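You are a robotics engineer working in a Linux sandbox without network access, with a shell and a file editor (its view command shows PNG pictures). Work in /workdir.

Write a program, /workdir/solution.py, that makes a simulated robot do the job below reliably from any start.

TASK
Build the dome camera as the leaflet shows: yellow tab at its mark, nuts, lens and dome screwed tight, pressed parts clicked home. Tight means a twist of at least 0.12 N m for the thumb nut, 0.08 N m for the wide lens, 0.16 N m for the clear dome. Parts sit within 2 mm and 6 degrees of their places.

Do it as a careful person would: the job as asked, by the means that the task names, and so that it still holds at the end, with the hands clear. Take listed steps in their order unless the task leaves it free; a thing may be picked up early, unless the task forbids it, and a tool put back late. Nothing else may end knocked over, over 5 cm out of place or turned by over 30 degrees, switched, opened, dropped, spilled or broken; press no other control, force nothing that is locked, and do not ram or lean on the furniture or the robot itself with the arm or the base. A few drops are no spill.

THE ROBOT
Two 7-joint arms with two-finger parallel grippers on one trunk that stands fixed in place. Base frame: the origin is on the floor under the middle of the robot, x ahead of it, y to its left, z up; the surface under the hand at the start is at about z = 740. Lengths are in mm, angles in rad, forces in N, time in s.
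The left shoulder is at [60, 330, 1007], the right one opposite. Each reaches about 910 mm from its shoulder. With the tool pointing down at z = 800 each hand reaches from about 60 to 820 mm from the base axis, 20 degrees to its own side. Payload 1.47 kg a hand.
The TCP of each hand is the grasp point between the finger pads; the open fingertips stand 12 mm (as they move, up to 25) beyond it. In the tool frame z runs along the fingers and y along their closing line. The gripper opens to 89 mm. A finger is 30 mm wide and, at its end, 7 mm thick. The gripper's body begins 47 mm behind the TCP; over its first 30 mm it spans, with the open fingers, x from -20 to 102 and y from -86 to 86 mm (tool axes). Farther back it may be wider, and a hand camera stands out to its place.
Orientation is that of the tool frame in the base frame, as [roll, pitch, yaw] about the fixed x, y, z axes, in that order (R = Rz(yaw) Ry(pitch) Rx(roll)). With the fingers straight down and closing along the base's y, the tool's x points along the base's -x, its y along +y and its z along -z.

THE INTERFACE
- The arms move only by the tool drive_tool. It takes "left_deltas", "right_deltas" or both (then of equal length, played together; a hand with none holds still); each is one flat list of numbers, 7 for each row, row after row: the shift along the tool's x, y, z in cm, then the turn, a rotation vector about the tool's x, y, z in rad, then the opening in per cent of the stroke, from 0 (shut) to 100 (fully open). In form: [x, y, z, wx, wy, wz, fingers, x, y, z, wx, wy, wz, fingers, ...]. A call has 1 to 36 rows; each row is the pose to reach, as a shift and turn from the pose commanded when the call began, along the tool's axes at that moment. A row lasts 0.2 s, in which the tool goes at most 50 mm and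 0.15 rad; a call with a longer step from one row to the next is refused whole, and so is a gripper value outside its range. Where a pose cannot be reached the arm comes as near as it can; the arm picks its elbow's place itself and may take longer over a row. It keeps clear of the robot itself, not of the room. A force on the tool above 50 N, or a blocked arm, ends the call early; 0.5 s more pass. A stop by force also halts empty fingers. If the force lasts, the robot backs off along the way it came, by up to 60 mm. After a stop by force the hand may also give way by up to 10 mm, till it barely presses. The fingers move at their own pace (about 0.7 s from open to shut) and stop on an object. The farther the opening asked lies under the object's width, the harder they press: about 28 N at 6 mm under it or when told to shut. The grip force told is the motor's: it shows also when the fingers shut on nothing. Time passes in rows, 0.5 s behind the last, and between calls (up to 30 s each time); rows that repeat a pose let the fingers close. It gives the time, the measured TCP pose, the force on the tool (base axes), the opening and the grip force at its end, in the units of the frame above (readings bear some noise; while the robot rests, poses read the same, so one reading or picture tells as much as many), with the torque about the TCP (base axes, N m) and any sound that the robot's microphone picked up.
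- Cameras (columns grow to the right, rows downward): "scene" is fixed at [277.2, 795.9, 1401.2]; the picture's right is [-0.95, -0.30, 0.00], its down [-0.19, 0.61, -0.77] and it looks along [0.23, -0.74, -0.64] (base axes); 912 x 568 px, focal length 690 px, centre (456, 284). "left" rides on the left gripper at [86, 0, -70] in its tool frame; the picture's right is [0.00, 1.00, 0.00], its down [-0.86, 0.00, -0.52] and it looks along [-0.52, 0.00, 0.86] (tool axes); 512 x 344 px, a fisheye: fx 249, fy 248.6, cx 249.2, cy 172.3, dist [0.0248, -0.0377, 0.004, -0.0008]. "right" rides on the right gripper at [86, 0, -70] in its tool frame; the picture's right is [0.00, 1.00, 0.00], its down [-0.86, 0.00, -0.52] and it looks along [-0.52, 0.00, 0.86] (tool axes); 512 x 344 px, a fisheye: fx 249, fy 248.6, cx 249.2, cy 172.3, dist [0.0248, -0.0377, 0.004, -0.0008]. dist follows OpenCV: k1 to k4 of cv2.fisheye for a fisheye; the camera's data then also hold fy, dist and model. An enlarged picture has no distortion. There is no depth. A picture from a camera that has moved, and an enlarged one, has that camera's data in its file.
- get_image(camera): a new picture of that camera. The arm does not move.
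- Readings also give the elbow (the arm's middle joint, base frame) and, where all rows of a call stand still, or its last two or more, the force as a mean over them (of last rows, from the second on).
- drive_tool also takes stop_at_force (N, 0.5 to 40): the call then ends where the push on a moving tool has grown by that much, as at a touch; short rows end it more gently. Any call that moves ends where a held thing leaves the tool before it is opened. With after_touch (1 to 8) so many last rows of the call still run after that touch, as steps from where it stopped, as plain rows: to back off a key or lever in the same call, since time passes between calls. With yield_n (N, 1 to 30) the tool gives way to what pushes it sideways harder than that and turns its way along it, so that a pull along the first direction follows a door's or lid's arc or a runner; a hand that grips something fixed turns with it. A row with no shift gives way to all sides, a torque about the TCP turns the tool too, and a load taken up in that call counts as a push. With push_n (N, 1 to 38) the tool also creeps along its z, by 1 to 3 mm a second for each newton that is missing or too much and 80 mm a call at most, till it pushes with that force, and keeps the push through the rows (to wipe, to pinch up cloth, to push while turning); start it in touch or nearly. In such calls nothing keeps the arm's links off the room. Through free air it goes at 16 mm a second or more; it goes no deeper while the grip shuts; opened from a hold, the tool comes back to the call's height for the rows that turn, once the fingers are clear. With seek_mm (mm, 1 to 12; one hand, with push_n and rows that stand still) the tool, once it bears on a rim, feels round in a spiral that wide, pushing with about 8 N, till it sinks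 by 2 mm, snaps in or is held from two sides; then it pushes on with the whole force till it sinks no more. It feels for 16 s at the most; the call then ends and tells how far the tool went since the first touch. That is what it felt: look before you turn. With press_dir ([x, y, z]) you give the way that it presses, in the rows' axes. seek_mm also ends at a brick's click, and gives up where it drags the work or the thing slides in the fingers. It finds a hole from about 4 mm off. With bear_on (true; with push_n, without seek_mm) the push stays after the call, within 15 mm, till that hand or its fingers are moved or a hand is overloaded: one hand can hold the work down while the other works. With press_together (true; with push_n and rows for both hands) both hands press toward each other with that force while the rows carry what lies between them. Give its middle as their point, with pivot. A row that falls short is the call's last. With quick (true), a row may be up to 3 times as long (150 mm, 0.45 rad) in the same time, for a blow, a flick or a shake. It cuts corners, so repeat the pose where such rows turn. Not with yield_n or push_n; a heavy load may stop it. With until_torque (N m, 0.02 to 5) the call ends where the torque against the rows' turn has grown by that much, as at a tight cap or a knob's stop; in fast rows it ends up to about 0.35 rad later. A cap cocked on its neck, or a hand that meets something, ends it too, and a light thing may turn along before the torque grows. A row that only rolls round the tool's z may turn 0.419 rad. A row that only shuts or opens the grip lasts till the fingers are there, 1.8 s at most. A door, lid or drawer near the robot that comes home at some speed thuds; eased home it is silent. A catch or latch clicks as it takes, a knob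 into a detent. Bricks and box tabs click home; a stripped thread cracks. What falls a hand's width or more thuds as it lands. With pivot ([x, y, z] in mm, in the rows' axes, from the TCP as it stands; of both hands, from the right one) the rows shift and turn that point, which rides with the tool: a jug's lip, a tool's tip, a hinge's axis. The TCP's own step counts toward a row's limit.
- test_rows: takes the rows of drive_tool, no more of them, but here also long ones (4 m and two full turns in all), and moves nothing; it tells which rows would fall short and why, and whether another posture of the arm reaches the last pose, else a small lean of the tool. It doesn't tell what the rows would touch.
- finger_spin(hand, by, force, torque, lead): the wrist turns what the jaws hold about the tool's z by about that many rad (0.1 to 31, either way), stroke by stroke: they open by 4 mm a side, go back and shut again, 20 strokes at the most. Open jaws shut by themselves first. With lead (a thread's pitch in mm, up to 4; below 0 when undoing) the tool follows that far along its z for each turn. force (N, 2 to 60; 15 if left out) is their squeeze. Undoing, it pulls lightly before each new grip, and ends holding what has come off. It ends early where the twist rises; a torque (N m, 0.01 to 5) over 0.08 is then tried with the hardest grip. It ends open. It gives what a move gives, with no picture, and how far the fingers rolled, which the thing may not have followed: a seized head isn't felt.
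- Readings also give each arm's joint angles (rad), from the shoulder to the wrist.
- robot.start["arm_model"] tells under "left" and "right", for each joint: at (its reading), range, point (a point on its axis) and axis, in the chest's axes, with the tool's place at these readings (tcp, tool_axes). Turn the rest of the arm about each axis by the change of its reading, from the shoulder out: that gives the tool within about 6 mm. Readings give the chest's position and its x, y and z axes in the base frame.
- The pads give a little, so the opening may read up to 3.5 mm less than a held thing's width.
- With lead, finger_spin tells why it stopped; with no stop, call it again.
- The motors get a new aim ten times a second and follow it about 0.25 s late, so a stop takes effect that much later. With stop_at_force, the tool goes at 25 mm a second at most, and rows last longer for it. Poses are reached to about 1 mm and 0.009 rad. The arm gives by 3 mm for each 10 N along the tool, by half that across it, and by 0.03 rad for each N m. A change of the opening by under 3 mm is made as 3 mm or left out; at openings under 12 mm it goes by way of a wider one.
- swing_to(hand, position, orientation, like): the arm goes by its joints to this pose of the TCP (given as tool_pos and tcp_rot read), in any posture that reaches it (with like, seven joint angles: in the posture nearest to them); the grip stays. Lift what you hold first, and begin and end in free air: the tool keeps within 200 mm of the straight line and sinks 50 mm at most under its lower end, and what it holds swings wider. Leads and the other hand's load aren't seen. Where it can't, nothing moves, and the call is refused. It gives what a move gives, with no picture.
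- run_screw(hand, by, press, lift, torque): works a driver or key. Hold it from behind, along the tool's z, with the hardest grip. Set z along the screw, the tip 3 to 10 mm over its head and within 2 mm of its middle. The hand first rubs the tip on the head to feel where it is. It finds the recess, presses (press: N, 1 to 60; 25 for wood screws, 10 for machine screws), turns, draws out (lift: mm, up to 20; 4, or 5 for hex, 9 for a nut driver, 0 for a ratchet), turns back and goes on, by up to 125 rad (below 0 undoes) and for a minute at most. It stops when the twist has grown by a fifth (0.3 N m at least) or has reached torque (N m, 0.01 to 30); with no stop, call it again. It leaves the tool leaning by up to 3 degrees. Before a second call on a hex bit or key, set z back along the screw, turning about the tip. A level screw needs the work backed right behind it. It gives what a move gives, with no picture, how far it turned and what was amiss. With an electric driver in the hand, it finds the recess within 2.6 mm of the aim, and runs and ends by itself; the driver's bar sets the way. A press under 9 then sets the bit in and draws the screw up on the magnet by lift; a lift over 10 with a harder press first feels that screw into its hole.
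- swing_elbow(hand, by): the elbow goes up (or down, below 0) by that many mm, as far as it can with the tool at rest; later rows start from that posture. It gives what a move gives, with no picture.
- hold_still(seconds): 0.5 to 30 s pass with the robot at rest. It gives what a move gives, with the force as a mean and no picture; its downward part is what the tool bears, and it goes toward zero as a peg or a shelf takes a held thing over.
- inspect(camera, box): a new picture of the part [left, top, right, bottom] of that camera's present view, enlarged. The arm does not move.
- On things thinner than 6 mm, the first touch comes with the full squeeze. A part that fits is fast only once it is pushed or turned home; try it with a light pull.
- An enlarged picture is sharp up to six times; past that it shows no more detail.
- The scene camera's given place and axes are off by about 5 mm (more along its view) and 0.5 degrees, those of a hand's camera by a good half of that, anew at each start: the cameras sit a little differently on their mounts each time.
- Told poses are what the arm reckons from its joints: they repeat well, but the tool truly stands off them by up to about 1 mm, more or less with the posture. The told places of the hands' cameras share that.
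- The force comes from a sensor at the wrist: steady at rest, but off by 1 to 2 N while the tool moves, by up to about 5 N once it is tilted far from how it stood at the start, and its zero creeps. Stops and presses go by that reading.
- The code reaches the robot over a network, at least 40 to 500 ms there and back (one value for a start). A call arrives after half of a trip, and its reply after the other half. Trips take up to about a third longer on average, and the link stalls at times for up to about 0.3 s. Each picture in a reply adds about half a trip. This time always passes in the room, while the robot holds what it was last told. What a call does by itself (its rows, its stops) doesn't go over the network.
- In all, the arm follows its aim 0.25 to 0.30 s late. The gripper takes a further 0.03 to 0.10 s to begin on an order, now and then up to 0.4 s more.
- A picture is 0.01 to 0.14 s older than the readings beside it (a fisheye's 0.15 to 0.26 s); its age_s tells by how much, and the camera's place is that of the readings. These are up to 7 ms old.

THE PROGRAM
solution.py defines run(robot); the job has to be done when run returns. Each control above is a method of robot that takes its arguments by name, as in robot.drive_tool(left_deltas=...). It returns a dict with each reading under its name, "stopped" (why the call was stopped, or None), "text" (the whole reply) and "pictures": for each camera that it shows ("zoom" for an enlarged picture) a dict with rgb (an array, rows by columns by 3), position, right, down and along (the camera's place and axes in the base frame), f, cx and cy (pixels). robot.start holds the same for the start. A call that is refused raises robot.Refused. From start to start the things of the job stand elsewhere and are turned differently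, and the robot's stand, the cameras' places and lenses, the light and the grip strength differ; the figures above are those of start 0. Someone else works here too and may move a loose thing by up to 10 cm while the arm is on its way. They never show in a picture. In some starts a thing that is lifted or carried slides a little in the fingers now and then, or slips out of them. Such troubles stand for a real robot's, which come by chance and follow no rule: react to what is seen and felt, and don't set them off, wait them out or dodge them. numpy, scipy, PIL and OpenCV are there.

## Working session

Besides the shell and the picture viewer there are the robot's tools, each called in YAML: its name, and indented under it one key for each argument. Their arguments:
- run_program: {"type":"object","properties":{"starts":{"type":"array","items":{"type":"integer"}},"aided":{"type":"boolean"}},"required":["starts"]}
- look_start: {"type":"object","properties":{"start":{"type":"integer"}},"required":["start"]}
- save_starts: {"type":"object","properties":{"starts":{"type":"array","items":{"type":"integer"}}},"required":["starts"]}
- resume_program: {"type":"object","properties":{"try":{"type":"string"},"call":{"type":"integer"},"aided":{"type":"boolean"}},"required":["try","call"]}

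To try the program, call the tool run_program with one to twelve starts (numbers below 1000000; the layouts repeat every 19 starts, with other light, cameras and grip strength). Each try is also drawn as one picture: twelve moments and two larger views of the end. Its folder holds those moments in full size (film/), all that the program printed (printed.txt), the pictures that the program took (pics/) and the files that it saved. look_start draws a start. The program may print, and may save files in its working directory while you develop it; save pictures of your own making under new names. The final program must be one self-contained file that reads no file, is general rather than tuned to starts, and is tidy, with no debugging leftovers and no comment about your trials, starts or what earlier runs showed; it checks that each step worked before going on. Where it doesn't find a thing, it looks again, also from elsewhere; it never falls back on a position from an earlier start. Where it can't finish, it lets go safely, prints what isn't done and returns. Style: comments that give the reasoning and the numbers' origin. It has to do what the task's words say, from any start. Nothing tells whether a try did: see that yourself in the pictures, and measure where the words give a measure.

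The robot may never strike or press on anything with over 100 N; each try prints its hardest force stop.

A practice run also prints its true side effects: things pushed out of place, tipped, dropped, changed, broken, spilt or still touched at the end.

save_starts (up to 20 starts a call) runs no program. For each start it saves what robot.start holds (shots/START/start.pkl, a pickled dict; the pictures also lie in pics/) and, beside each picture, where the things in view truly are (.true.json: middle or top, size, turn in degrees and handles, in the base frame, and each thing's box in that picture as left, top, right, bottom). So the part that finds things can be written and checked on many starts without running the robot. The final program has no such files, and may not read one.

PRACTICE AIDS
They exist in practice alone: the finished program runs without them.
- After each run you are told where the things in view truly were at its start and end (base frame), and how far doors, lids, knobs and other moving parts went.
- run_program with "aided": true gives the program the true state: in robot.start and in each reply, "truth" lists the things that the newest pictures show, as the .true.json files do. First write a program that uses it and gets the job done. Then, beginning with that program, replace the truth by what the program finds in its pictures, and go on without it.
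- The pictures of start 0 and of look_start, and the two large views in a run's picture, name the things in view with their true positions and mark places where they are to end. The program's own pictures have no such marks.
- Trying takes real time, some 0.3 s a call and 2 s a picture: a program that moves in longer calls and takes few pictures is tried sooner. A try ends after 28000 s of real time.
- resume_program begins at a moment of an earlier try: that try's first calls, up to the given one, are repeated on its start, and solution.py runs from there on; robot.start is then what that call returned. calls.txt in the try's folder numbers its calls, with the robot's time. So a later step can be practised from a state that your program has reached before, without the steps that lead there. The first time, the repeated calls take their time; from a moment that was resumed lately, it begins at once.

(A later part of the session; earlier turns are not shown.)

```bash
cd /workdir && ls && wc -l src/*.py *.py && cat mk.sh res.sh
```

```text
__pycache__
ba.py
dev.py
e1.py
e2.py
e3.py
e4.py
e5.py
e6.py
lib.py
mk.sh
mont.py
pics
res.sh
runs
shots
solution.py
src
start0
sv.py
t1.py
t10.py
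t11.py
t2.py
t3.py
t4.py
t5.py
t6.py
t7.py
t8.py
t9.py
tmp
tools.py
xdev.py
xexp.py
    10 src/a_head.py
   310 src/b_geom.py
    39 src/c_shapes.py
   205 src/d_hand.py
    62 ba.py
    78 dev.py
    20 e1.py
    28 e2.py
    22 e3.py
    38 e4.py
    20 e5.py
    22 e6.py
    27 lib.py
    14 mont.py
   685 solution.py
     9 sv.py
    31 t1.py
     6 t10.py
    11 t11.py
    30 t2.py
    17 t3.py
    40 t4.py
    29 t5.py
    12 t6.py
    11 t7.py
     7 t8.py
     7 t9.py
    99 tools.py
    49 xdev.py
    49 xexp.py
  1987 total
#!/bin/sh
cd /workdir
cat src/[a-y]*.py "$@" > /workdir/solution.py
python3 -m py_compile solution.py
#!/bin/sh
# res.sh RUN TAG files... : build solution.py with that checkpoint embedded, print the call to resume from
cd /workdir
python3 - "$1" "$2" <<'PY'
import sys,glob,pickle
run=glob.glob('/workdir/runs/%s*'%sys.argv[1])[0]
b=open(run+'/ck_%s.pkl'%sys.argv[2],'rb').read(); d=pickle.loads(b)
open('/workdir/tmp/ck.py','w').write('CK=%r\n'%b)
print(run.split('/')[-1],[l.strip() for l in open(run+'/calls.txt') if 'hold_still' in l and abs(float(l.split()[1])-d['clock'])<0.25])
PY
shift; shift
./mk.sh tmp/ck.py "$@"
```

```bash
cd /workdir && cat src/a_head.py src/b_geom.py
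```

```text
"""Builds the dome camera in the twelve steps of its leaflet."""
import copy
import math
from collections import namedtuple

import cv2
import numpy as np
from scipy.optimize import least_squares
from scipy.spatial.transform import Rotation

# ----------------------------------------------------------------------------------------------
# Frames and pictures
# ----------------------------------------------------------------------------------------------
UP = np.array([0.0, 0.0, 1.0])


def unit(v):
    return v / np.maximum(np.linalg.norm(v, axis=-1, keepdims=True), 1e-12)


def wrap(angle):
    return (angle + math.pi) % math.tau - math.pi


def heading(v):
    return math.atan2(v[1], v[0])


def level(angle):
    return np.array([math.cos(angle), math.sin(angle), 0.0])


def apart(a, b):
    """Distance seen from above."""
    return math.hypot(a[0] - b[0], a[1] - b[1])


def turn(rotvec):
    return cv2.Rodrigues(np.asarray(rotvec, float))[0]


def turn_of(matrix):
    return Rotation.from_matrix(matrix).as_rotvec()


class Pose:
    """A place and a set of axes; `a * b` is b given in a's frame."""

    def __init__(self, at=(0, 0, 0), axes=None):
        self.at = np.array(at, float)
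        self.axes = np.eye(3) if axes is None else axes

    @classmethod
    def upright(cls, at, yaw=0.0):
        return cls(at, turn(yaw * UP))

    def __mul__(self, other):
        return Pose(self.outer(other.at), self.axes @ other.axes)

    def inverse(self):
        return Pose(-self.at @ self.axes, self.axes.T)

    def outer(self, points):
        return np.asarray(points, float) @ self.axes.T + self.at

    def inner(self, points):
        return (np.asarray(points, float) - self.at) @ self.axes

    def shifted(self, by):
        return Pose(self.at + by, self.axes)

    @property
    def yaw(self):
        return heading(self.axes[:, 0])

    @property
    def lean(self):
        return math.acos(min(1.0, abs(self.axes[2, 2])))


class View:
    """An enlarged (undistorted) picture with the pose of its camera."""

    def __init__(self, picture, camera, blinds=()):
        self.rgb = picture["rgb"]
        self.f = picture["f"]
        self.centre = np.array([picture["cx"], picture["cy"]])
        self.camera = camera
        self.blinds = list(blinds)
        self._smooth = {}

    @property
    def eye(self):
        return self.camera.at

    def project(self, points):
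        q = self.camera.inner(points)
        return self.centre + self.f * q[..., :2] / np.maximum(q[..., 2:], 1.0)

    def on_level(self, pixels, z):
        q = (np.asarray(pixels, float) - self.centre) / self.f
        ray = np.concatenate([q, np.ones_like(q[..., :1])], -1) @ self.camera.axes.T
        return self.eye + ray * (z - self.eye[2]) / ray[..., 2:]

    def px_per_mm(self, point):
        return self.f / self.camera.inner(point)[2]

    def holds(self, pixels, margin=3):
        limit = np.array(self.rgb.shape[1::-1]) - 1 - margin
        return ((pixels >= margin) & (pixels <= limit)).all(-1)

    def colours(self, pixels, blur=1.0):
        """The smoothed picture at an array of pixel places (rows x columns x 2)."""
        if blur not in self._smooth:
            self._smooth[blur] = cv2.GaussianBlur(self.rgb.astype(np.float32), (0, 0), blur)
        return cv2.remap(self._smooth[blur], pixels.astype(np.float32), None, cv2.INTER_LINEAR,
                         borderMode=cv2.BORDER_REPLICATE)

    def behind(self, blinds):
        """The same picture, with more things known to stand in the way."""
        view = copy.copy(self)
        view.blinds = [*self.blinds, *blinds]
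        return view

    def sees(self, points, blinds=()):
        clear = self.holds(self.project(points))
        for blind in [*self.blinds, *blinds]:
            clear &= ~blind.hides(self.eye, points)
        return clear


def _span(start, step, low, high):
    """The stretch of t over which start + t * step lies between low and high."""
    step = np.where(np.abs(step) < 1e-9, 1e-9, step)
    a, b = (low - start) / step, (high - start) / step
    return np.minimum(a, b), np.maximum(a, b)


class Box(namedtuple("Box", "pose low high")):
    def hides(self, eye, points):
        start = self.pose.inner(eye)
        enter, leave = _span(start, self.pose.inner(points) - start, np.array(self.low), np.array(self.high))
        return np.maximum(enter.max(-1), 0) < np.minimum(leave.min(-1), 0.995)


class Drum(namedtuple("Drum", "pose radius low high")):
    def hides(self, eye, points):
        start = self.pose.inner(eye)
        step = self.pose.inner(points) - start
        enter, leave = _span(start[2], step[..., 2], self.low, self.high)
        a = np.maximum((step[..., :2] ** 2).sum(-1), 1e-9)
        b = step[..., :2] @ start[:2]
        root = np.sqrt(np.maximum(b * b - a * (start[:2] @ start[:2] - self.radius ** 2), 0))
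        enter, leave = np.maximum(enter, (-b - root) / a), np.minimum(leave, (-b + root) / a)
        return np.maximum(enter, 0) < np.minimum(leave, 0.995)


# ----------------------------------------------------------------------------------------------
# Fitting the outline of a known shape to a picture
# ----------------------------------------------------------------------------------------------
# Each kind of edge gives points on it, its direction there and the side that counts as outside,
# all in the shape's own frame. `sign` is +1 where that side is the brighter one, -1 where it is
# the darker one and 0 where this depends on what lies behind.
class Rim(namedtuple("Rim", "radius z arc sign at", defaults=((-180, 180), 0, (0, 0)))):
    """A level circle; its arc counts in degrees from the side that faces the camera."""

    def points(self, eye):
        first, last = np.radians(self.arc)
        count = int(np.clip(8 * (last - first) * self.radius ** 0.3, 8, 70))
        angle = heading(eye[:2] - self.at) + first + (last - first) * (np.arange(count) + 0.5) / count
        out = np.stack([np.cos(angle), np.sin(angle), 0 * angle], 1)
        return out * self.radius + (*self.at, self.z), np.cross(UP, out), out


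class Flanks(namedtuple("Flanks", "radius low high sign at", defaults=(0, (0, 0)))):
    """The two straight edges that an upright cylinder shows."""

    def points(self, eye):
        to_eye = eye[:2] - self.at
        half = math.acos(min(1.0, self.radius / np.linalg.norm(to_eye)))
        count = 10 if half > 1.0 else 0
        out = np.repeat([level(heading(to_eye) + half), level(heading(to_eye) - half)], count, 0)
        z = np.tile(np.linspace(self.low, self.high, count), 2)
        return out * self.radius + (*self.at, 0) + np.outer(z, UP), np.tile(UP, (2 * count, 1)), out


class Line(namedtuple("Line", "start end out sign", defaults=(0,))):
    def points(self, eye):
        along = np.subtract(self.end, self.start)
        count = 12
        return (np.linspace(self.start, self.end, count), np.tile(unit(along), (count, 1)),
                np.tile(np.array(self.out, float), (count, 1)))


def polygon(corners, z, sign=0, trim=0.15):
    """The sides of a level polygon, without their rounded ends."""
    corners = np.array([(x, y, z) for x, y in corners], float)
    lines = []
    for a, b in zip(corners, np.roll(corners, -1, 0)):
        out = unit(np.cross(b - a, UP))
        out *= np.sign(out @ (a - corners.mean(0)))
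        lines.append(Line(a + trim * (b - a), b - trim * (b - a), out, sign))
    return lines


Shape = namedtuple("Shape", "edges bulk", defaults=((),))  # bulk: (x, y, radius, low, high) drums
Marks = namedtuple("Marks", "points pixels normals signs groups")
Fit = namedtuple("Fit", "pose support count")


def bulk_of(shape, pose, margin=0.0):
    return [Drum(pose * Pose((x, y, 0)), radius + margin, low - margin, high + margin)
            for x, y, radius, low, high in shape.bulk]


def outline(view, shape, pose):
    """The points of a shape's edges that this picture can show."""
    eye = pose.inner(view.eye)
    pieces = [edge.points(eye) for edge in shape.edges]
    points, along, out = (np.concatenate(p) for p in zip(*pieces))
    groups = np.repeat(np.arange(len(pieces)), [len(p[0]) for p in pieces])
    keep = view.sees(pose.outer(points), bulk_of(shape, pose, -0.4))
    points, along, out, groups = points[keep], along[keep], out[keep], groups[keep]
    pixels = view.project(pose.outer(points))
    normals = unit(view.project(pose.outer(points + 0.1 * along)) - pixels)[:, ::-1] * (1, -1)
    normals *= np.sign(((view.project(pose.outer(points + 0.1 * out)) - pixels) * normals).sum(1))[:, None]
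    return Marks(points, pixels, normals, np.array([e.sign for e in shape.edges])[groups], groups)


def contrast(step, signs):
    """How strong a colour step is, given which way its brightness has to go."""
    size = np.linalg.norm(step, axis=-1)
    return np.where(signs * step.sum(-1) < 0, 0.0, size)


def edge_score(view, marks, shifts, blur):
    """How well the outline lies on edges for each of some shifts in the picture (0 to 1)."""
    places = marks.pixels[:, None] + shifts[None]
    across = blur * marks.normals[:, None]
    step = view.colours(places + across, blur) - view.colours(places - across, blur)
    aside = across[..., ::-1] * (1, -1)
    slant = np.linalg.norm(view.colours(places + aside, blur) - view.colours(places - aside, blur), axis=-1)
    size = np.maximum(contrast(step, marks.signs[:, None]) - slant, 0)
    return (size / (size + 10)).mean(0)


def slide_onto(view, shape, pose, reach):
    """Shifts a shape, at its height and by up to `reach` mm, to where its outline fits best."""
    for _ in range(2):
        marks = outline(view, shape, pose)
        if len(marks.points) < 12:
            return pose
        middle = pose.outer(marks.points.mean(0))
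        span = reach * view.px_per_mm(middle)
        pace = max(1.0, round(span / 10) / 2)
        grid = np.arange(-math.ceil(span / pace), math.ceil(span / pace) + 1) * pace
        shifts = np.stack(np.meshgrid(grid, grid), -1).reshape(-1, 2)
        shifts = shifts[np.linalg.norm(shifts, axis=1) <= span + pace]
        best = shifts[np.argmax(edge_score(view, marks, shifts, max(1.0, 0.6 * pace)))]
        pose = pose.shifted(view.on_level(view.project(middle) + best, middle[2]) - middle)
        reach = max(0.8, 0.25 * reach)
    return pose


def trace(view, marks, window):
    """For each point, how far off (px, along its normal) the edge lies, and how strong it is."""
    offsets = np.arange(-math.ceil(2 * window) - 2, math.ceil(2 * window) + 3) / 2
    colours = view.colours(marks.pixels[:, None] + offsets[None, :, None] * marks.normals[:, None])
    size = contrast(colours[:, 2:] - colours[:, :-2], marks.signs[:, None])
    a, b, c = size[:, :-2], size[:, 1:-1], size[:, 2:]
    offsets = offsets[2:-2]
    # Of several edges in the window, a near one wins over a somewhat stronger far one.
    merit = np.where((b >= a) & (b >= c), b, 0) * np.exp(-0.7 * (offsets / window) ** 2)
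    row, best = np.arange(len(b)), merit.argmax(1)
    a, b, c = a[row, best], b[row, best], c[row, best]
    fine = 0.25 * (a - c) / np.minimum(a - 2 * b + c, -1e-6)
    return offsets[best] + np.clip(fine, -0.25, 0.25), np.where(merit[row, best] > 0, b, 0)


def settle(sights, pose, slack, windows=(1.0, 0.6, 0.4, 0.4), prior=None):
    """Least-squares fit of one pose to the edges near the outlines of some (view, shape) pairs.

    `slack` says how far the pose may plausibly lie from `prior` (by default the pose given): mm
    along and rad about the frame's axes. The support is the share of the outline found on an edge.
    """
    prior = prior or pose
    slack = np.array(slack, float)

    def moved(x):
        return Pose(prior.at + x[:3] * slack[:3], turn(x[3:] * slack[3:]) @ prior.axes)

    def misses(x):
        pose = moved(x)
        return np.concatenate([((view.project(pose.outer(marks.points)) - found) * marks.normals).sum(1) / scale
                               for view, marks, found, scale in traced])

    x = np.r_[pose.at - prior.at, turn_of(pose.axes @ prior.axes.T)] / slack
    for window in windows:
        traced, size, pixel = [], [], []
        for view, shape in sights:
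            marks = outline(view, shape, moved(x))
            if len(marks.points):
                scale = view.px_per_mm(moved(x).outer(marks.points.mean(0)))
                offset, strength = trace(view, marks, max(window * scale, 1.5))
                traced.append((view, marks, marks.pixels + offset[:, None] * marks.normals, scale))
                size += list(strength)
                pixel += [1 / scale] * len(strength)
        if len(size) < 12:
            return Fit(moved(x), 0.0, 0)
        size, pixel = np.array(size), np.array(pixel)
        # Neighbouring points share their errors, so each counts as good to 0.25 mm only.
        weight = np.where(size > 1.5, size / (size + 4), 0) / 0.25
        spread = np.maximum(0.25 * window, 0.5 * pixel)
        for _ in range(4):
            miss = misses(x)
            slope = np.stack([misses(x + 1e-3 * e) - miss for e in np.eye(6)], 1) / 1e-3
            trust = weight ** 2 / (1 + (miss / spread) ** 2)
            x = x - np.linalg.solve(slope.T @ (slope * trust[:, None]) + np.eye(6), slope.T @ (trust * miss) + x)
    on_edge = (size > 1.5) & (np.abs(misses(x)) < np.maximum(0.2, pixel))
    return Fit(moved(x), float(on_edge.mean()), len(on_edge))
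```

```bash
cd /workdir && cat src/c_shapes.py src/d_hand.py
```

```text
# ----------------------------------------------------------------------------------------------
# The kit. Sizes in mm, measured in enlarged pictures of the parts; z counts from a part's foot.
# ----------------------------------------------------------------------------------------------
NEAR, FAR = (-80, 80), (110, 250)
STUDS = [(0.0, 37.5), (-29.55, -23.1), (29.55, -23.1)]
STUD_TOP = 24.5
MIC_SOCKET, CAPSULE_SOCKET, SLOT = (-31.2, 16.9), (31.2, 16.9), (0, -35.3)
BASE = Shape([Rim(55.46, 3.3, NEAR, -1), Rim(51.8, 9.85, (130, 230), -1), Rim(50.22, 9.7, (125, 235), 1),
              *polygon([(0, -46.3), (-6.1, -35.8), (6.1, -35.8)], 3.5),
              *[Rim(1.57, STUD_TOP, at=s) for s in STUDS], *[Flanks(2.4, 16, 23, at=s) for s in STUDS]])
SLEEVE = Shape([Rim(6.41, 10.35), Rim(2.84, 9.7, FAR, 1), Rim(6.58, -0.1, (-60, 60))])
NUT = Shape([Rim(2.9, 11.2, sign=1), Rim(7.5, 10.85, FAR), Rim(7.8, 3.0, (-60, 60))])
CAPSULE = Shape([Rim(6.82, 12.6, FAR), Rim(6.83, 12.45, NEAR, -1), Rim(7.2, 0.25, (-60, 60)), Flanks(6.9, 3, 11)])
MICROPHONE = Shape([Rim(4.53, 13.43, sign=1), Rim(5.39, 13.26, FAR), Rim(5.94, 0.26, (-60, 60))])
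BOARD = Shape([Rim(47.37, 1.72), *[Rim(3.07, 1.93, at=s) for s in STUDS],
               Rim(15.85, 29.57, FAR), Rim(13.17, 25.8, FAR, -1),
               Rim(8.35, 6.97, FAR, -1, MIC_SOCKET), Rim(9.17, 6.95, FAR, 0, CAPSULE_SOCKET)],
              [(0, 0, 16.5, 1.6, 25)])
IR_RING = Shape([Rim(22.36, 1.38, (-110, 110)), Rim(16.53, 0.95, NEAR, 1), Rim(16.94, 7.92, NEAR),
                 Rim(11.4, 14.77, NEAR), Rim(12.72, 13.73, FAR)], [(0, 0, 13, 0, 13)])
LENS = Shape([Rim(14.8, 11.1, FAR, 1), Rim(14.98, -0.2, (-60, 60), 1), Rim(11.39, 12.45), Flanks(14.92, 1, 10, 1)])
SEAL = Shape([Rim(18.31, 9.34), Rim(15.46, 9.17), Rim(18.4, -0.25, NEAR, 1)])
LINER = Shape([Rim(19.49, 22.36), Rim(26.22, 0.5, (-50, 50), 1), Rim(20.96, 23.0, (140, 220), 1)])
HOUSING = Shape([Rim(55.54, 0, (-35, 35)), Rim(55.52, 25.48, (-120, 120)), Rim(25.13, 39.97, (-60, 60), 1)])
DOME = Shape([Rim(29.59, 0, NEAR), Rim(27.38, 9.08), Rim(29.34, 9.0, FAR)])
MODULE = Shape([Rim(12.55, 0, (-50, 50)), Rim(12.47, 7.96, NEAR, 1), Rim(5.36, 19.93, at=(0, 5)),
                *[Line((7 * s, -3, 18.8), (7 * s, 3, 18.8), (s, 0, 0)) for s in (-1, 1)],
                *polygon([(-11.0, -0.4), (-13.3, -0.4), (-11.4, -6.9), (-9.6, -5.8)], 7.5, -1)],
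               [(0, -3, 7, 9, 18.5), (0, 3, 7, 9, 18.5)])


def rectangle(x, y, half_x, half_y):
    return [(x - half_x, y - half_y), (x + half_x, y - half_y), (x + half_x, y + half_y), (x - half_x, y + half_y)]


CARD = Shape([*polygon(rectangle(0, -2.04, 7.87, 2.91), 6.6, -1), *polygon(rectangle(0, -0.1, 10.85, 6.78), 6.1),
              *polygon(rectangle(0, 0, 10.85, 6.97), 0.3)], [(-4, 0, 6.6, 0, 6), (4, 0, 6.6, 0, 6)])


# ----------------------------------------------------------------------------------------------
# A hand with its camera
# ----------------------------------------------------------------------------------------------
STROKE = 88.7
DOWN = np.diag([-1.0, 1.0, -1.0])
MOUNT = Pose((86, 0, -70), turn((-0.4256, -0.4256, 1.528)))


class Trouble(Exception):
    """A step did not go as it has to."""


def tip_depth(gap):
    """How far the fingertips stand beyond the TCP: they swing on links 55 mm long."""
    return math.sqrt(55 ** 2 - (gap / 2 - 9) ** 2) - 29.6


def finger_edges(gap, all_of_them=True):
    """The fingers' outline in the tool frame, as the hand's own camera sees it against the table."""
    edges, tip = [], tip_depth(gap)
    for side in (-1, 1):
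        def edge(a, b, out):
            ends = [(x, side * (gap / 2 + y), tip + z) for x, y, z in (a, b)]
            edges.append(Line(*ends, (0, side * out[0], out[1]), 1))

        edge((-9.5, 0, 0.06), (10.5, 0, 0.06), (-1, 0))
        edge((-14.82, 0, -6), (-14.82, 0, -31), (-1, 0))
        edge((15.55, 6.99, -4), (15.55, 6.99, -12), (1, 0))
        if all_of_them:
            edge((15.59, 3, -1.06), (15.59, 6, -1.06), (0, 1))
        if all_of_them and gap < 70:
            edge((7.45, 10.5, -9.99), (7.45, 13, -9.99), (0, 1))
            edge((7.45, 13.98, -16), (7.45, 13.98, -25), (1, 0))
    return Shape(edges)


def finger_boxes(tool, gap, margin=0.0):
    """The room that the fingers take: a plate with the pad and, from 10 mm up, a rib behind it."""
    boxes, tip = [], tip_depth(gap)
    for side in (-1, 1):
        for half, thick, end in ((15.5, 7, tip), (8, 14, tip - 10)):
            low, high = sorted((side * (gap / 2 - margin), side * (gap / 2 + thick + margin)))
            boxes.append(Box(tool, (-half - margin, low, -47), (half + margin, high, end + margin)))
    return boxes


def tool_axes(yaw, tilt=0.0):
    """Fingers down. At yaw 0 the camera is on the robot's side; a tilt swings the tips away from it."""
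    return turn(yaw * UP) @ turn((0, -tilt, 0)) @ DOWN


def yaw_of(tool):
    return wrap(heading(tool.axes[:, 1]) - math.pi / 2)


class Link:
    """Passes calls on to the robot and keeps the newest readings."""

    def __init__(self, robot):
        self.robot = robot
        self.reading = robot.start

    def call(self, name, **arguments):
        reply = getattr(self.robot, name)(**arguments)
        if "left_tool_pos" in reply:
            self.reading = reply
        return reply


class Hand:
    def __init__(self, link, side):
        self.link, self.side = link, side
        self.outward = 1 if side == "left" else -1
        self.shoulder = np.array([60.0, 330.0 * self.outward, 1007.0])
        self.optics = {key: link.reading["pictures"][side][key] for key in ("f", "fy", "cx", "cy", "dist")}
        self.mount = MOUNT
        self.opening = STROKE

    def read(self, name):
        return np.array(self.link.reading[f"{self.side}_{name}"], float)

    @property
    def pose(self):
        return Pose(self.read("tool_pos"), Rotation.from_euler("xyz", self.read("tcp_rot")).as_matrix())

    @property
    def gap(self):
        return float(self.read("finger_gap"))

    def azimuth(self, point):
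        return heading(np.asarray(point) - self.shoulder)

    @property
    def wrist(self):
        """The last joint's angle; it ends at +-3.05 rad, where the camera passes under the forearm."""
        return float(self.read("joint angles")[6])

    def wrist_at(self, tool):
        """About how the last joint would stand at another pose, as the arm swings round its shoulder."""
        here = self.pose
        spin = yaw_of(tool) - yaw_of(here) - self.azimuth(tool.at) + self.azimuth(here.at)
        return wrap(self.wrist + self.outward * spin)

    def drive(self, poses, **options):
        """Plays rows through these poses; tells why the call ended early, if it did."""
        back, rows = self.pose.inverse(), []
        for pose in poses:
            step = back * pose
            rows += [*(step.at / 10), *turn_of(step.axes), 100 * min(1.0, self.opening / STROKE)]
        return self.link.call("drive_tool", **{f"{self.side}_deltas": [float(v) for v in rows]}, **options)["stopped"]

    def line(self, target, pace=45.0, start=None):
        """Poses along the straight way to a target, within a row's limits."""
        start = start or self.pose
        twist = turn_of(target.axes @ start.axes.T)
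        count = max(1, math.ceil(max(np.linalg.norm(target.at - start.at) / pace, np.linalg.norm(twist) / 0.14)))
        return [Pose(start.at + (target.at - start.at) * s, turn(twist * s) @ start.axes)
                for s in np.arange(1, count + 1) / count]

    def go(self, target, pace=45.0, **options):
        return self.drive([*self.line(target, pace), target], **options)

    def is_at(self, target, within=2.5):
        miss = self.pose.inverse() * target
        return np.linalg.norm(miss.at) < within and np.linalg.norm(turn_of(miss.axes)) < 0.03

    def travel(self, target, height):
        """Up to a height, across (turning the way that the wrist allows) and down; tells if it got there."""
        for _ in range(6):
            start = self.pose
            way = apart(start.at, target.at)
            # The elbow finds a new place on a long way, so the wrist first keeps well off its ends.
            room = 3.0 - min(0.8, way / 300)
            wanted = self.wrist_at(target)
            # A row's turn counts from the call's start, so a call stays under half a turn.
            swing = wrap(self.azimuth(target.at) - self.azimuth(start.at))
            whole = swing + self.outward * (wanted - self.wrist)
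            spin = np.clip(swing + self.outward * (np.clip(wanted, -room, room) - self.wrist), -2.9, 2.9)
            last = abs(spin - whole) < 1e-6
            if not last and way < 3 and abs(spin) < 0.02:
                return False
            lean = turn_of(start.axes.T @ turn(-whole * UP) @ target.axes)
            first, second = (np.array([*p.at[:2], max(height, p.at[2])]) for p in (start, target))
            count = math.ceil(max(np.linalg.norm(second - first) / 45, (abs(spin) + np.linalg.norm(lean)) / 0.14, 1))
            across = [Pose(first + s * (second - first), turn(s * spin * UP) @ start.axes @ turn(s * lean))
                      for s in np.arange(count + 1) / count]
            poses = [*self.line(across[0], 35), *across[1:], across[-1]]
            if last:
                poses += [*self.line(target, 35, across[-1]), target]
            stopped = self.drive(poses[:36])
            if stopped:
                raise Trouble(f"the {self.side} hand was stopped on its way: {stopped}")
            if self.is_at(target):
                return True
            if last and np.linalg.norm(self.pose.at - start.at) < 1 and abs(wrap(yaw_of(self.pose) - yaw_of(start))) < 0.02:
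                return False
        return False

    def set_gap(self, opening):
        self.opening = opening
        self.drive([self.pose])

    def pixel(self, points):
        """Where points lie in the camera's whole (fisheye) picture."""
        q = (self.pose * self.mount).inner(points)
        off = np.arctan2(np.linalg.norm(q[..., :2], axis=-1, keepdims=True), q[..., 2:])
        off = off * np.polyval([*self.optics["dist"][::-1], 1], off ** 2)
        return unit(q[..., :2]) * off * (self.optics["f"], self.optics["fy"]) + (self.optics["cx"], self.optics["cy"])

    def picture(self, box):
        return self.link.call("inspect", camera=self.side, box=[int(v) for v in box])["pictures"]["zoom"]

    def view(self, box):
        picture = self.picture(box)
        # The picture tells the hand's axes to one more digit than the readings do.
        axes = np.column_stack([picture[key] for key in ("right", "down", "along")]) @ MOUNT.axes.T
        tool = Pose(self.pose.at, Rotation.from_matrix(axes).as_matrix())
        view = View(picture, tool * self.mount, finger_boxes(tool, self.gap, 1.0))
        view.tool = tool
        return view

    def look(self, point, radius):
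        """An enlarged picture of what lies within `radius` of a point."""
        middle = self.pixel(point)
        half = np.clip(self.optics["f"] * math.atan2(radius, np.linalg.norm((self.pose * self.mount).at - point)), 42, 171)
        middle = np.clip(middle, half, np.array([512, 344]) - half)
        return self.view([*(middle - half), *(middle + half)])

    def calibrate(self):
        """Finds how the camera truly sits (some mm off its told place) from the hand's own fingers."""
        views = []
        for gap, half in ((STROKE, 135), (60, 100), (30, 65)):
            self.opening = gap
            self.drive([self.pose] * 5)
            box = (249 - half, min(230 - half, 344 - 2 * half), 249 + half, min(230 + half, 344))
            views.append((View(self.picture(box), MOUNT), self.gap))
        self.mount, support = mount_from_fingers(views)
        return support


def mount_from_fingers(views):
    slack = (4, 4, 4, 0.004, 0.004, 0.004)
    fit = settle([(view, finger_edges(gap, False)) for view, gap in views], Pose(), slack, (5, 4, 2.5, 1.5))
    fit = settle([(view, finger_edges(gap)) for view, gap in views], fit.pose, slack, (1.2, 0.8, 0.5), Pose())
    return fit.pose.inverse() * MOUNT, fit.support
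```

```bash
cd /workdir && cat xdev.py xexp.py e6.py 2>/dev/null || (ls src; cat src/xdev.py src/xexp.py src/e6.py)
```

```text
# ---------------- development only ----------------
import pickle, glob, os, time, sys
np.set_printoptions(precision=2, suppress=True, linewidth=170)
VIEWS=[]; TAG=['']
_view0=Hand.view
def _view(self,box):
    v=_view0(self,box)
    VIEWS.append(dict(rgb=v.rgb,f=v.f,c=v.centre,cam=(v.camera.at,v.camera.axes),tool=(v.tool.at,v.tool.axes),gap=self.gap,side=self.side,tag=TAG[0],clock=self.link.reading['clock']))
    v.n=len(VIEWS)-1
    return v
Hand.view=_view
def dump(): pickle.dump(VIEWS,open('views.pkl','wb'))
def show(h,tag=''):
    r=h.link.reading
    extra=[l for l in r['text'].split('\n') if not l.startswith(('left_','right_','chest','clock','left joints','right joints'))]
    p=h.pose
    extra=" ".join(x for x in extra if not x.startswith(("stopped in","stops so far")))
    print(tag,"t",r["clock"],p.at,"yaw %.3f lean %.3f"%(heading(p.axes[:,1])-math.pi/2,p.lean),"F",h.read("ft_force"),"T",h.read("torque"),"gap",h.gap,h.read("gripper_force"),"|",(r["stopped"] or "").split("; the commanded")[0],extra)
def truth(robot,name):
    return [Pose.upright((*t['centre'][:2],t['foot_top_z'][0]),math.radians(t['yaw'])) for t in robot.start['truth'] if t['name']==name]
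class S: pass
def _plain(o):
    if isinstance(o,Pose): return ('Pose',o.at,o.axes)
    if isinstance(o,list): return [_plain(x) for x in o]
    if isinstance(o,dict): return {k:_plain(x) for k,x in o.items()}
    return o
def _rich(o):
    if isinstance(o,tuple) and len(o)==3 and isinstance(o[0],str) and o[0]=='Pose': return Pose(o[1],o[2])
    if isinstance(o,list): return [_rich(x) for x in o]
    if isinstance(o,dict): return {k:_rich(x) for k,x in o.items()}
    return o
def checkpoint(s,tag):
    r=s.link.call('hold_still',seconds=0.5)
    d=dict(hands=[{k:_plain(v) for k,v in h.__dict__.items() if k!='link'} for h in (s.L,s.R)],state=_plain({k:v for k,v in s.__dict__.items() if k not in('L','R','link')}))
    d['clock']=r['clock']; d['pos']=r['left_tool_pos']+r['right_tool_pos']
    pickle.dump(d,open('ck_%s.pkl'%tag,'wb')); print('CK',tag,'clock',r['clock'])
def begin(robot):
    s=S(); s.link=Link(robot)
    if robot.start['clock']==0:
        s.L,s.R=Hand(s.link,'left'),Hand(s.link,'right'); return s
    d=pickle.loads(CK); print('resumed',np.array(d.get('pos',0))-(robot.start['left_tool_pos']+robot.start['right_tool_pos']))
    hs=[]
    for hd in d['hands']:
        h=Hand.__new__(Hand); h.__dict__.update(_rich(hd)); h.link=s.link; hs.append(h)
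    s.L,s.R=hs; s.__dict__.update(_rich(d['state'])); return s
def run(robot):
    t=time.time()
    try: main(robot,begin(robot))
    finally: dump(); print('real %.0f'%(time.time()-t))
def at(p,z,yaw,tilt=0): return Pose((p[0],p[1],z),tool_axes(yaw,tilt))
def find(h,shape,guess,radius,reach=6,yawslack=1e-4,zs=0.7,mid=5,blinds=()):
    v=h.look(guess.at+mid*UP,radius).behind(blinds)
    p=slide_onto(v,shape,guess,reach)
    f=settle([(v,shape)],p,(5,5,zs,1e-3,1e-3,yawslack))
    print(' view',v.n,f.pose.at,'yaw %.2f'%math.degrees(f.pose.yaw),'sup %.2f'%f.support,f.count)
    return f.pose
def okyaw(h,p,yaw):
    return abs(h.wrist_at(at(p,800,yaw)))<2.8
def near_yaw(h,p,yaw,want=1.2):
    """of yaw and yaw+pi the one nearest to a wrist turn"""
    c=[y for y in (yaw,yaw+math.pi) if okyaw(h,p,y)]
    return min(c,key=lambda y:abs(h.wrist_at(at(p,800,y))-want))
def exact(h,t,tol=0.35):
    for i in range(3):
        if np.linalg.norm(h.pose.at-t.at)<tol: break
        h.drive([t.shifted((0,0,3)),t,t])
def pick(h,shape,guess,yaw,width,height,tipz,spare=10,squeeze=6,safe=850,yawslack=1e-4,radius=None,zs=0.7,off=0):
    h.opening=min(STROKE,width+spare)
    back=-level(yaw)
    h.travel(at(guess.at-back*0,guess.at[2]+height+15+tip_depth(h.opening),yaw),safe)
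    p=find(h,shape,guess,radius or width*0.6+12,mid=height/2,yawslack=yawslack,zs=zs)
    t=at(p.at+off*level(yaw),p.at[2]+tipz+tip_depth(width),yaw)
    h.go(Pose((*t.at[:2],h.pose.at[2]),t.axes)); h.drive(h.line(t,5)+[t],stop_at_force=6); exact(h,t,0.7)
    h.set_gap(width-squeeze); show(h,'gripped')
    g=h.pose.inverse()*p
    h.go(h.pose.shifted((0,0,25)),pace=10)
    v=h.look((h.pose*g).at+height/2*UP,radius or width*0.6+10)
    q=slide_onto(v,shape,v.tool*g,2)
    f=settle([(v,shape)],q,(1,1,0.4,0.02,0.02,max(yawslack/3,1e-4)),prior=v.tool*g)
    g2=v.tool.inverse()*f.pose
    print(' in hand view',v.n,g.at,g2.at,turn_of(g.axes.T@g2.axes),'sup %.2f'%f.support,f.count)
    return g2
def tool_for(h,g,place,yaw):
    A=tool_axes(yaw); return Pose(place-A@g.at,A)
def lower(h,mm,force=3,pace=1.5,**kw):
    t=h.pose.shifted((0,0,-mm)); return h.drive(h.line(t,max(pace,mm/34)),stop_at_force=force,**kw)
def foot(h,g): return (h.pose*g).at

def find_base(h,b,reach=3,**k): return find(h,BASE,b,70,reach,yawslack=0.03,zs=0.3,**k)
def find_board(h,b,reach=3,**k): return find(h,BOARD,b,62,reach,yawslack=0.03,zs=0.5,**k)
def flat(p,z): return Pose.upright((*p.at[:2],z),p.yaw)
def exact_foot(h,g,place,yaw=None,tol=0.3):
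    for i in range(3):
        d=place-foot(h,g)
        if np.linalg.norm(d[:2])<tol: break
        t=h.pose.shifted(d); h.drive([t.shifted((0,0,2)),t,t])
    print('  aim miss',place-foot(h,g))
def still(h,n,**kw): return h.drive([h.pose]*n,**kw)
def main(robot,s):
    L,R=s.L,s.R; b=s.b; g=s.g
    def where(): 
        p=b.inverse()*(L.pose*g); print('   ',p.at,np.degrees(turn_of(p.axes)))
    t0=L.pose
    for off in [(0.8,0,0),(-1,1,0),(0,-1.5,0),(0,0,0)]:
        L.drive([Pose((*L.pose.at[:2],t0.at[2]+3),L.pose.axes)]*2); L.go(t0.shifted(off)); where()
        lower(L,4,force=2,pace=1); show(L,'touch'); where()
        still(L,2,push_n=8,seek_mm=3); show(L,'seek'); where()
    L.look(b.at+20*UP,70)
    L.set_gap(45); L.go(L.pose.shifted((0,0,40)),pace=10)
    s.bd=find_board(L,b*Pose((0,0,13.7)))
    checkpoint(s,'board')
    g=pick(L,NUT,s.T['thumb nut'][1],0.6,15,12,5.5,off=9)
    s.g=g
    k=0; st=s.bd.outer((*STUDS[k],11)); yaw=heading(st-b.at)
    L.travel(tool_for(L,g,st+4*UP,yaw),850)
    s.bd=find_board(L,s.bd); st=s.bd.outer((*STUDS[k],11))
    L.go(tool_for(L,g,st+1.5*UP,yaw)); exact_foot(L,g,st+1.5*UP)
    lower(L,8,force=4,pace=1); show(L,'nut'); print(s.bd.inner(foot(L,g)))
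    L.look(st,20)
    checkpoint(s,'nut_on')
```

resume_program:
  try: "016_start0"
  call: 83

```text
start 0: the program ran to its end; ended at 228 s after 41 calls; force stops 0; side effects: dome nut1 is still touched; picture: runs/017_start0/film.png
truly, at the start (base frame, mm): camera base middle [524.0, 42.0, 752.0], turned 129.0 degrees; spacer sleeve middle [506.0, 176.0, 745.0], turned 43.0 degrees; spacer sleeve middle [659.0, 41.0, 745.0], turned -25.0 degrees; spacer sleeve middle [386.0, 10.0, 745.0], turned 13.0 degrees; round board middle [598.0, 287.0, 763.0], turned -118.0 degrees; drying capsule middle [526.0, 372.0, 755.0], turned -29.0 degrees; light seal middle [414.0, -163.0, 753.0], turned 93.0 degrees; dome liner middle [622.0, -170.0, 760.0], turned 62.0 degrees; thumb nut middle [561.0, 207.0, 754.0], turned -130.0 degrees; thumb nut middle [485.0, 292.0, 754.0], turned -104.0 degrees; thumb nut middle [512.0, 319.0, 754.0], turned 47.0 degrees; microphone middle [512.0, 436.0, 755.0], turned 136.0 degrees; radio card middle [477.0, 399.0, 751.0], turned 153.0 degrees; night module middle [720.0, 67.0, 750.0], turned -51.0 degrees; infrared ring middle [511.0, -159.0, 755.0], turned 153.0 degrees; wide lens middle [408.0, -251.0, 754.0], turned -1.0 degrees
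truly, at the end (base frame, mm): camera base middle [525.0, 41.0, 752.0], turned 128.0 degrees; spacer sleeve middle [495.0, 18.0, 749.0], turned -170.0 degrees; spacer sleeve middle [562.0, 32.0, 749.0], turned 138.0 degrees; spacer sleeve middle [525.0, 80.0, 749.0], turned 115.0 degrees; round board middle [525.0, 41.0, 770.0], turned 128.0 degrees; drying capsule middle [526.0, 372.0, 755.0], turned -29.0 degrees; light seal middle [414.0, -163.0, 753.0], turned 93.0 degrees; dome liner middle [622.0, -170.0, 760.0], turned 62.0 degrees; thumb nut middle [561.0, 207.0, 754.0], turned -130.0 degrees; thumb nut middle [495.0, 18.0, 768.0], turned 80.0 degrees; thumb nut middle [512.0, 319.0, 754.0], turned 47.0 degrees; microphone middle [512.0, 436.0, 755.0], turned 136.0 degrees; radio card middle [477.0, 399.0, 751.0], turned 153.0 degrees; night module middle [720.0, 67.0, 750.0], turned -51.0 degrees; infrared ring middle [511.0, -159.0, 755.0], turned 153.0 degrees; wide lens middle [408.0, -251.0, 754.0], turned -1.0 degrees
.036 lean 0.018 F [4.6 0.9 5.9] T [ 0.01  0.04 -0.12] gap 31.5 21.5 |  the left tool went since the first touch: [-2.3, -1.5, 0.0]
    [-1.38  2.01 14.  ] [-0.11  0.45  0.24]
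    [ 1.43  0.14 25.8 ] [ 0.19 -0.07 -0.1 ]
touch t 154.2 [524.   41.5 804.1] yaw -4.042 lean 0.010 F [-0.5  0.1  0.1] T [-0.02 -0.06  0.01] gap 31.5 21.3 | stopped in row 4 (left hand): the force on the tool changed by as much as was asked 
    [ 0.96 -0.12 24.2 ] [ 0.19 -0.07 -0.1 ]
seek t 171.4 [521.3  40.8 803.3] yaw -4.055 lean 0.016 F [-0.8 -1.3  7.6] T [ 0.01 -0.12  0.03] gap 31.5 21.9 |  the left tool went since the first touch: [-3.5, -0.3, -0.6]
    [ 1.82  2.22 23.4 ] [-0.11  0.34 -0.85]
    [-1.21  1.56 25.  ] [ 0.3  -0.07 -0.22]
touch t 175.1 [524.4  38.8 803.5] yaw -4.044 lean 0.012 F [0.1 0.2 0. ] T [-0.03 -0.02  0.01] gap 31.5 22.3 | stopped in row 4 (left hand): the force on the tool changed by as much as was asked 
    [-1.48  1.33 23.6 ] [ 0.3   0.05 -0.22]
seek t 186.6 [527.   37.8 793.2] yaw -4.041 lean 0.014 F [-0.7  0.   0.3] T [-0.03 -0.03  0.  ] gap 31.5 22.0 | stopped in row 2 (left hand): it sank and bears again, or is held from two sides the left tool went since the first touch: [1.7, -0.4, -10.4]
    [-4.01 -0.36 13.3 ] [-0.11  0.22 -0.04]
    [-0.4   0.47 25.7 ] [-0.11  0.22 -0.04]
touch t 190.2 [524.5  39.9 803.1] yaw -4.041 lean 0.014 F [0.2 0.4 0. ] T [-0.08 -0.01  0.01] gap 31.5 21.7 | stopped in row 4 (left hand): the force on the tool changed by as much as was asked 
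    [-0.8   0.28 23.2 ] [-0.11  0.22 -0.04]
seek t 192.9 [524.7  39.9 793.1] yaw -4.039 lean 0.012 F [-0.3  0.5  0.8] T [0.   0.03 0.01] gap 31.5 22.3 | stopped in row 2 (left hand): it sank and bears again, or is held from two sides the left tool went since the first touch: [-0.1, -0.1, -10.0]
    [-0.86  0.13 13.2 ] [-0.11  0.11  0.07]
 view 1 [524.75  39.7  755.59] yaw 128.16 sup 0.74 431
CK board clock 197.1
 view 2 [485.51 291.6  748.07] yaw -104.00 sup 0.98 135
gripped t 209.8 [493.3 296.6 778.9] yaw 0.601 lean 0.007 F [ 0.   0.3 -0.1] T [-0.05 -0.01  0.01] gap 15.2 28.1 |  
 in hand view 3 [ 9.13  0.45 30.87] [ 8.72  0.11 30.72] [-0.  0.  0.] sup 1.00 131
 view 4 [524.46  40.07 755.04] yaw 128.05 sup 0.72 434
  aim miss [ 0.47 -0.93 -0.28]
nut t 226.4 [487.3  11.5 792.3] yaw -2.445 lean 0.004 F [0.2 0.4 0.2] T [-0.04  0.07  0.01] gap 15.2 27.5 | stopped in row 8 (left hand): the force on the tool changed by as much as was asked 
[ 0.58 38.03  6.58]
CK nut_on clock 227.6
real 256
```

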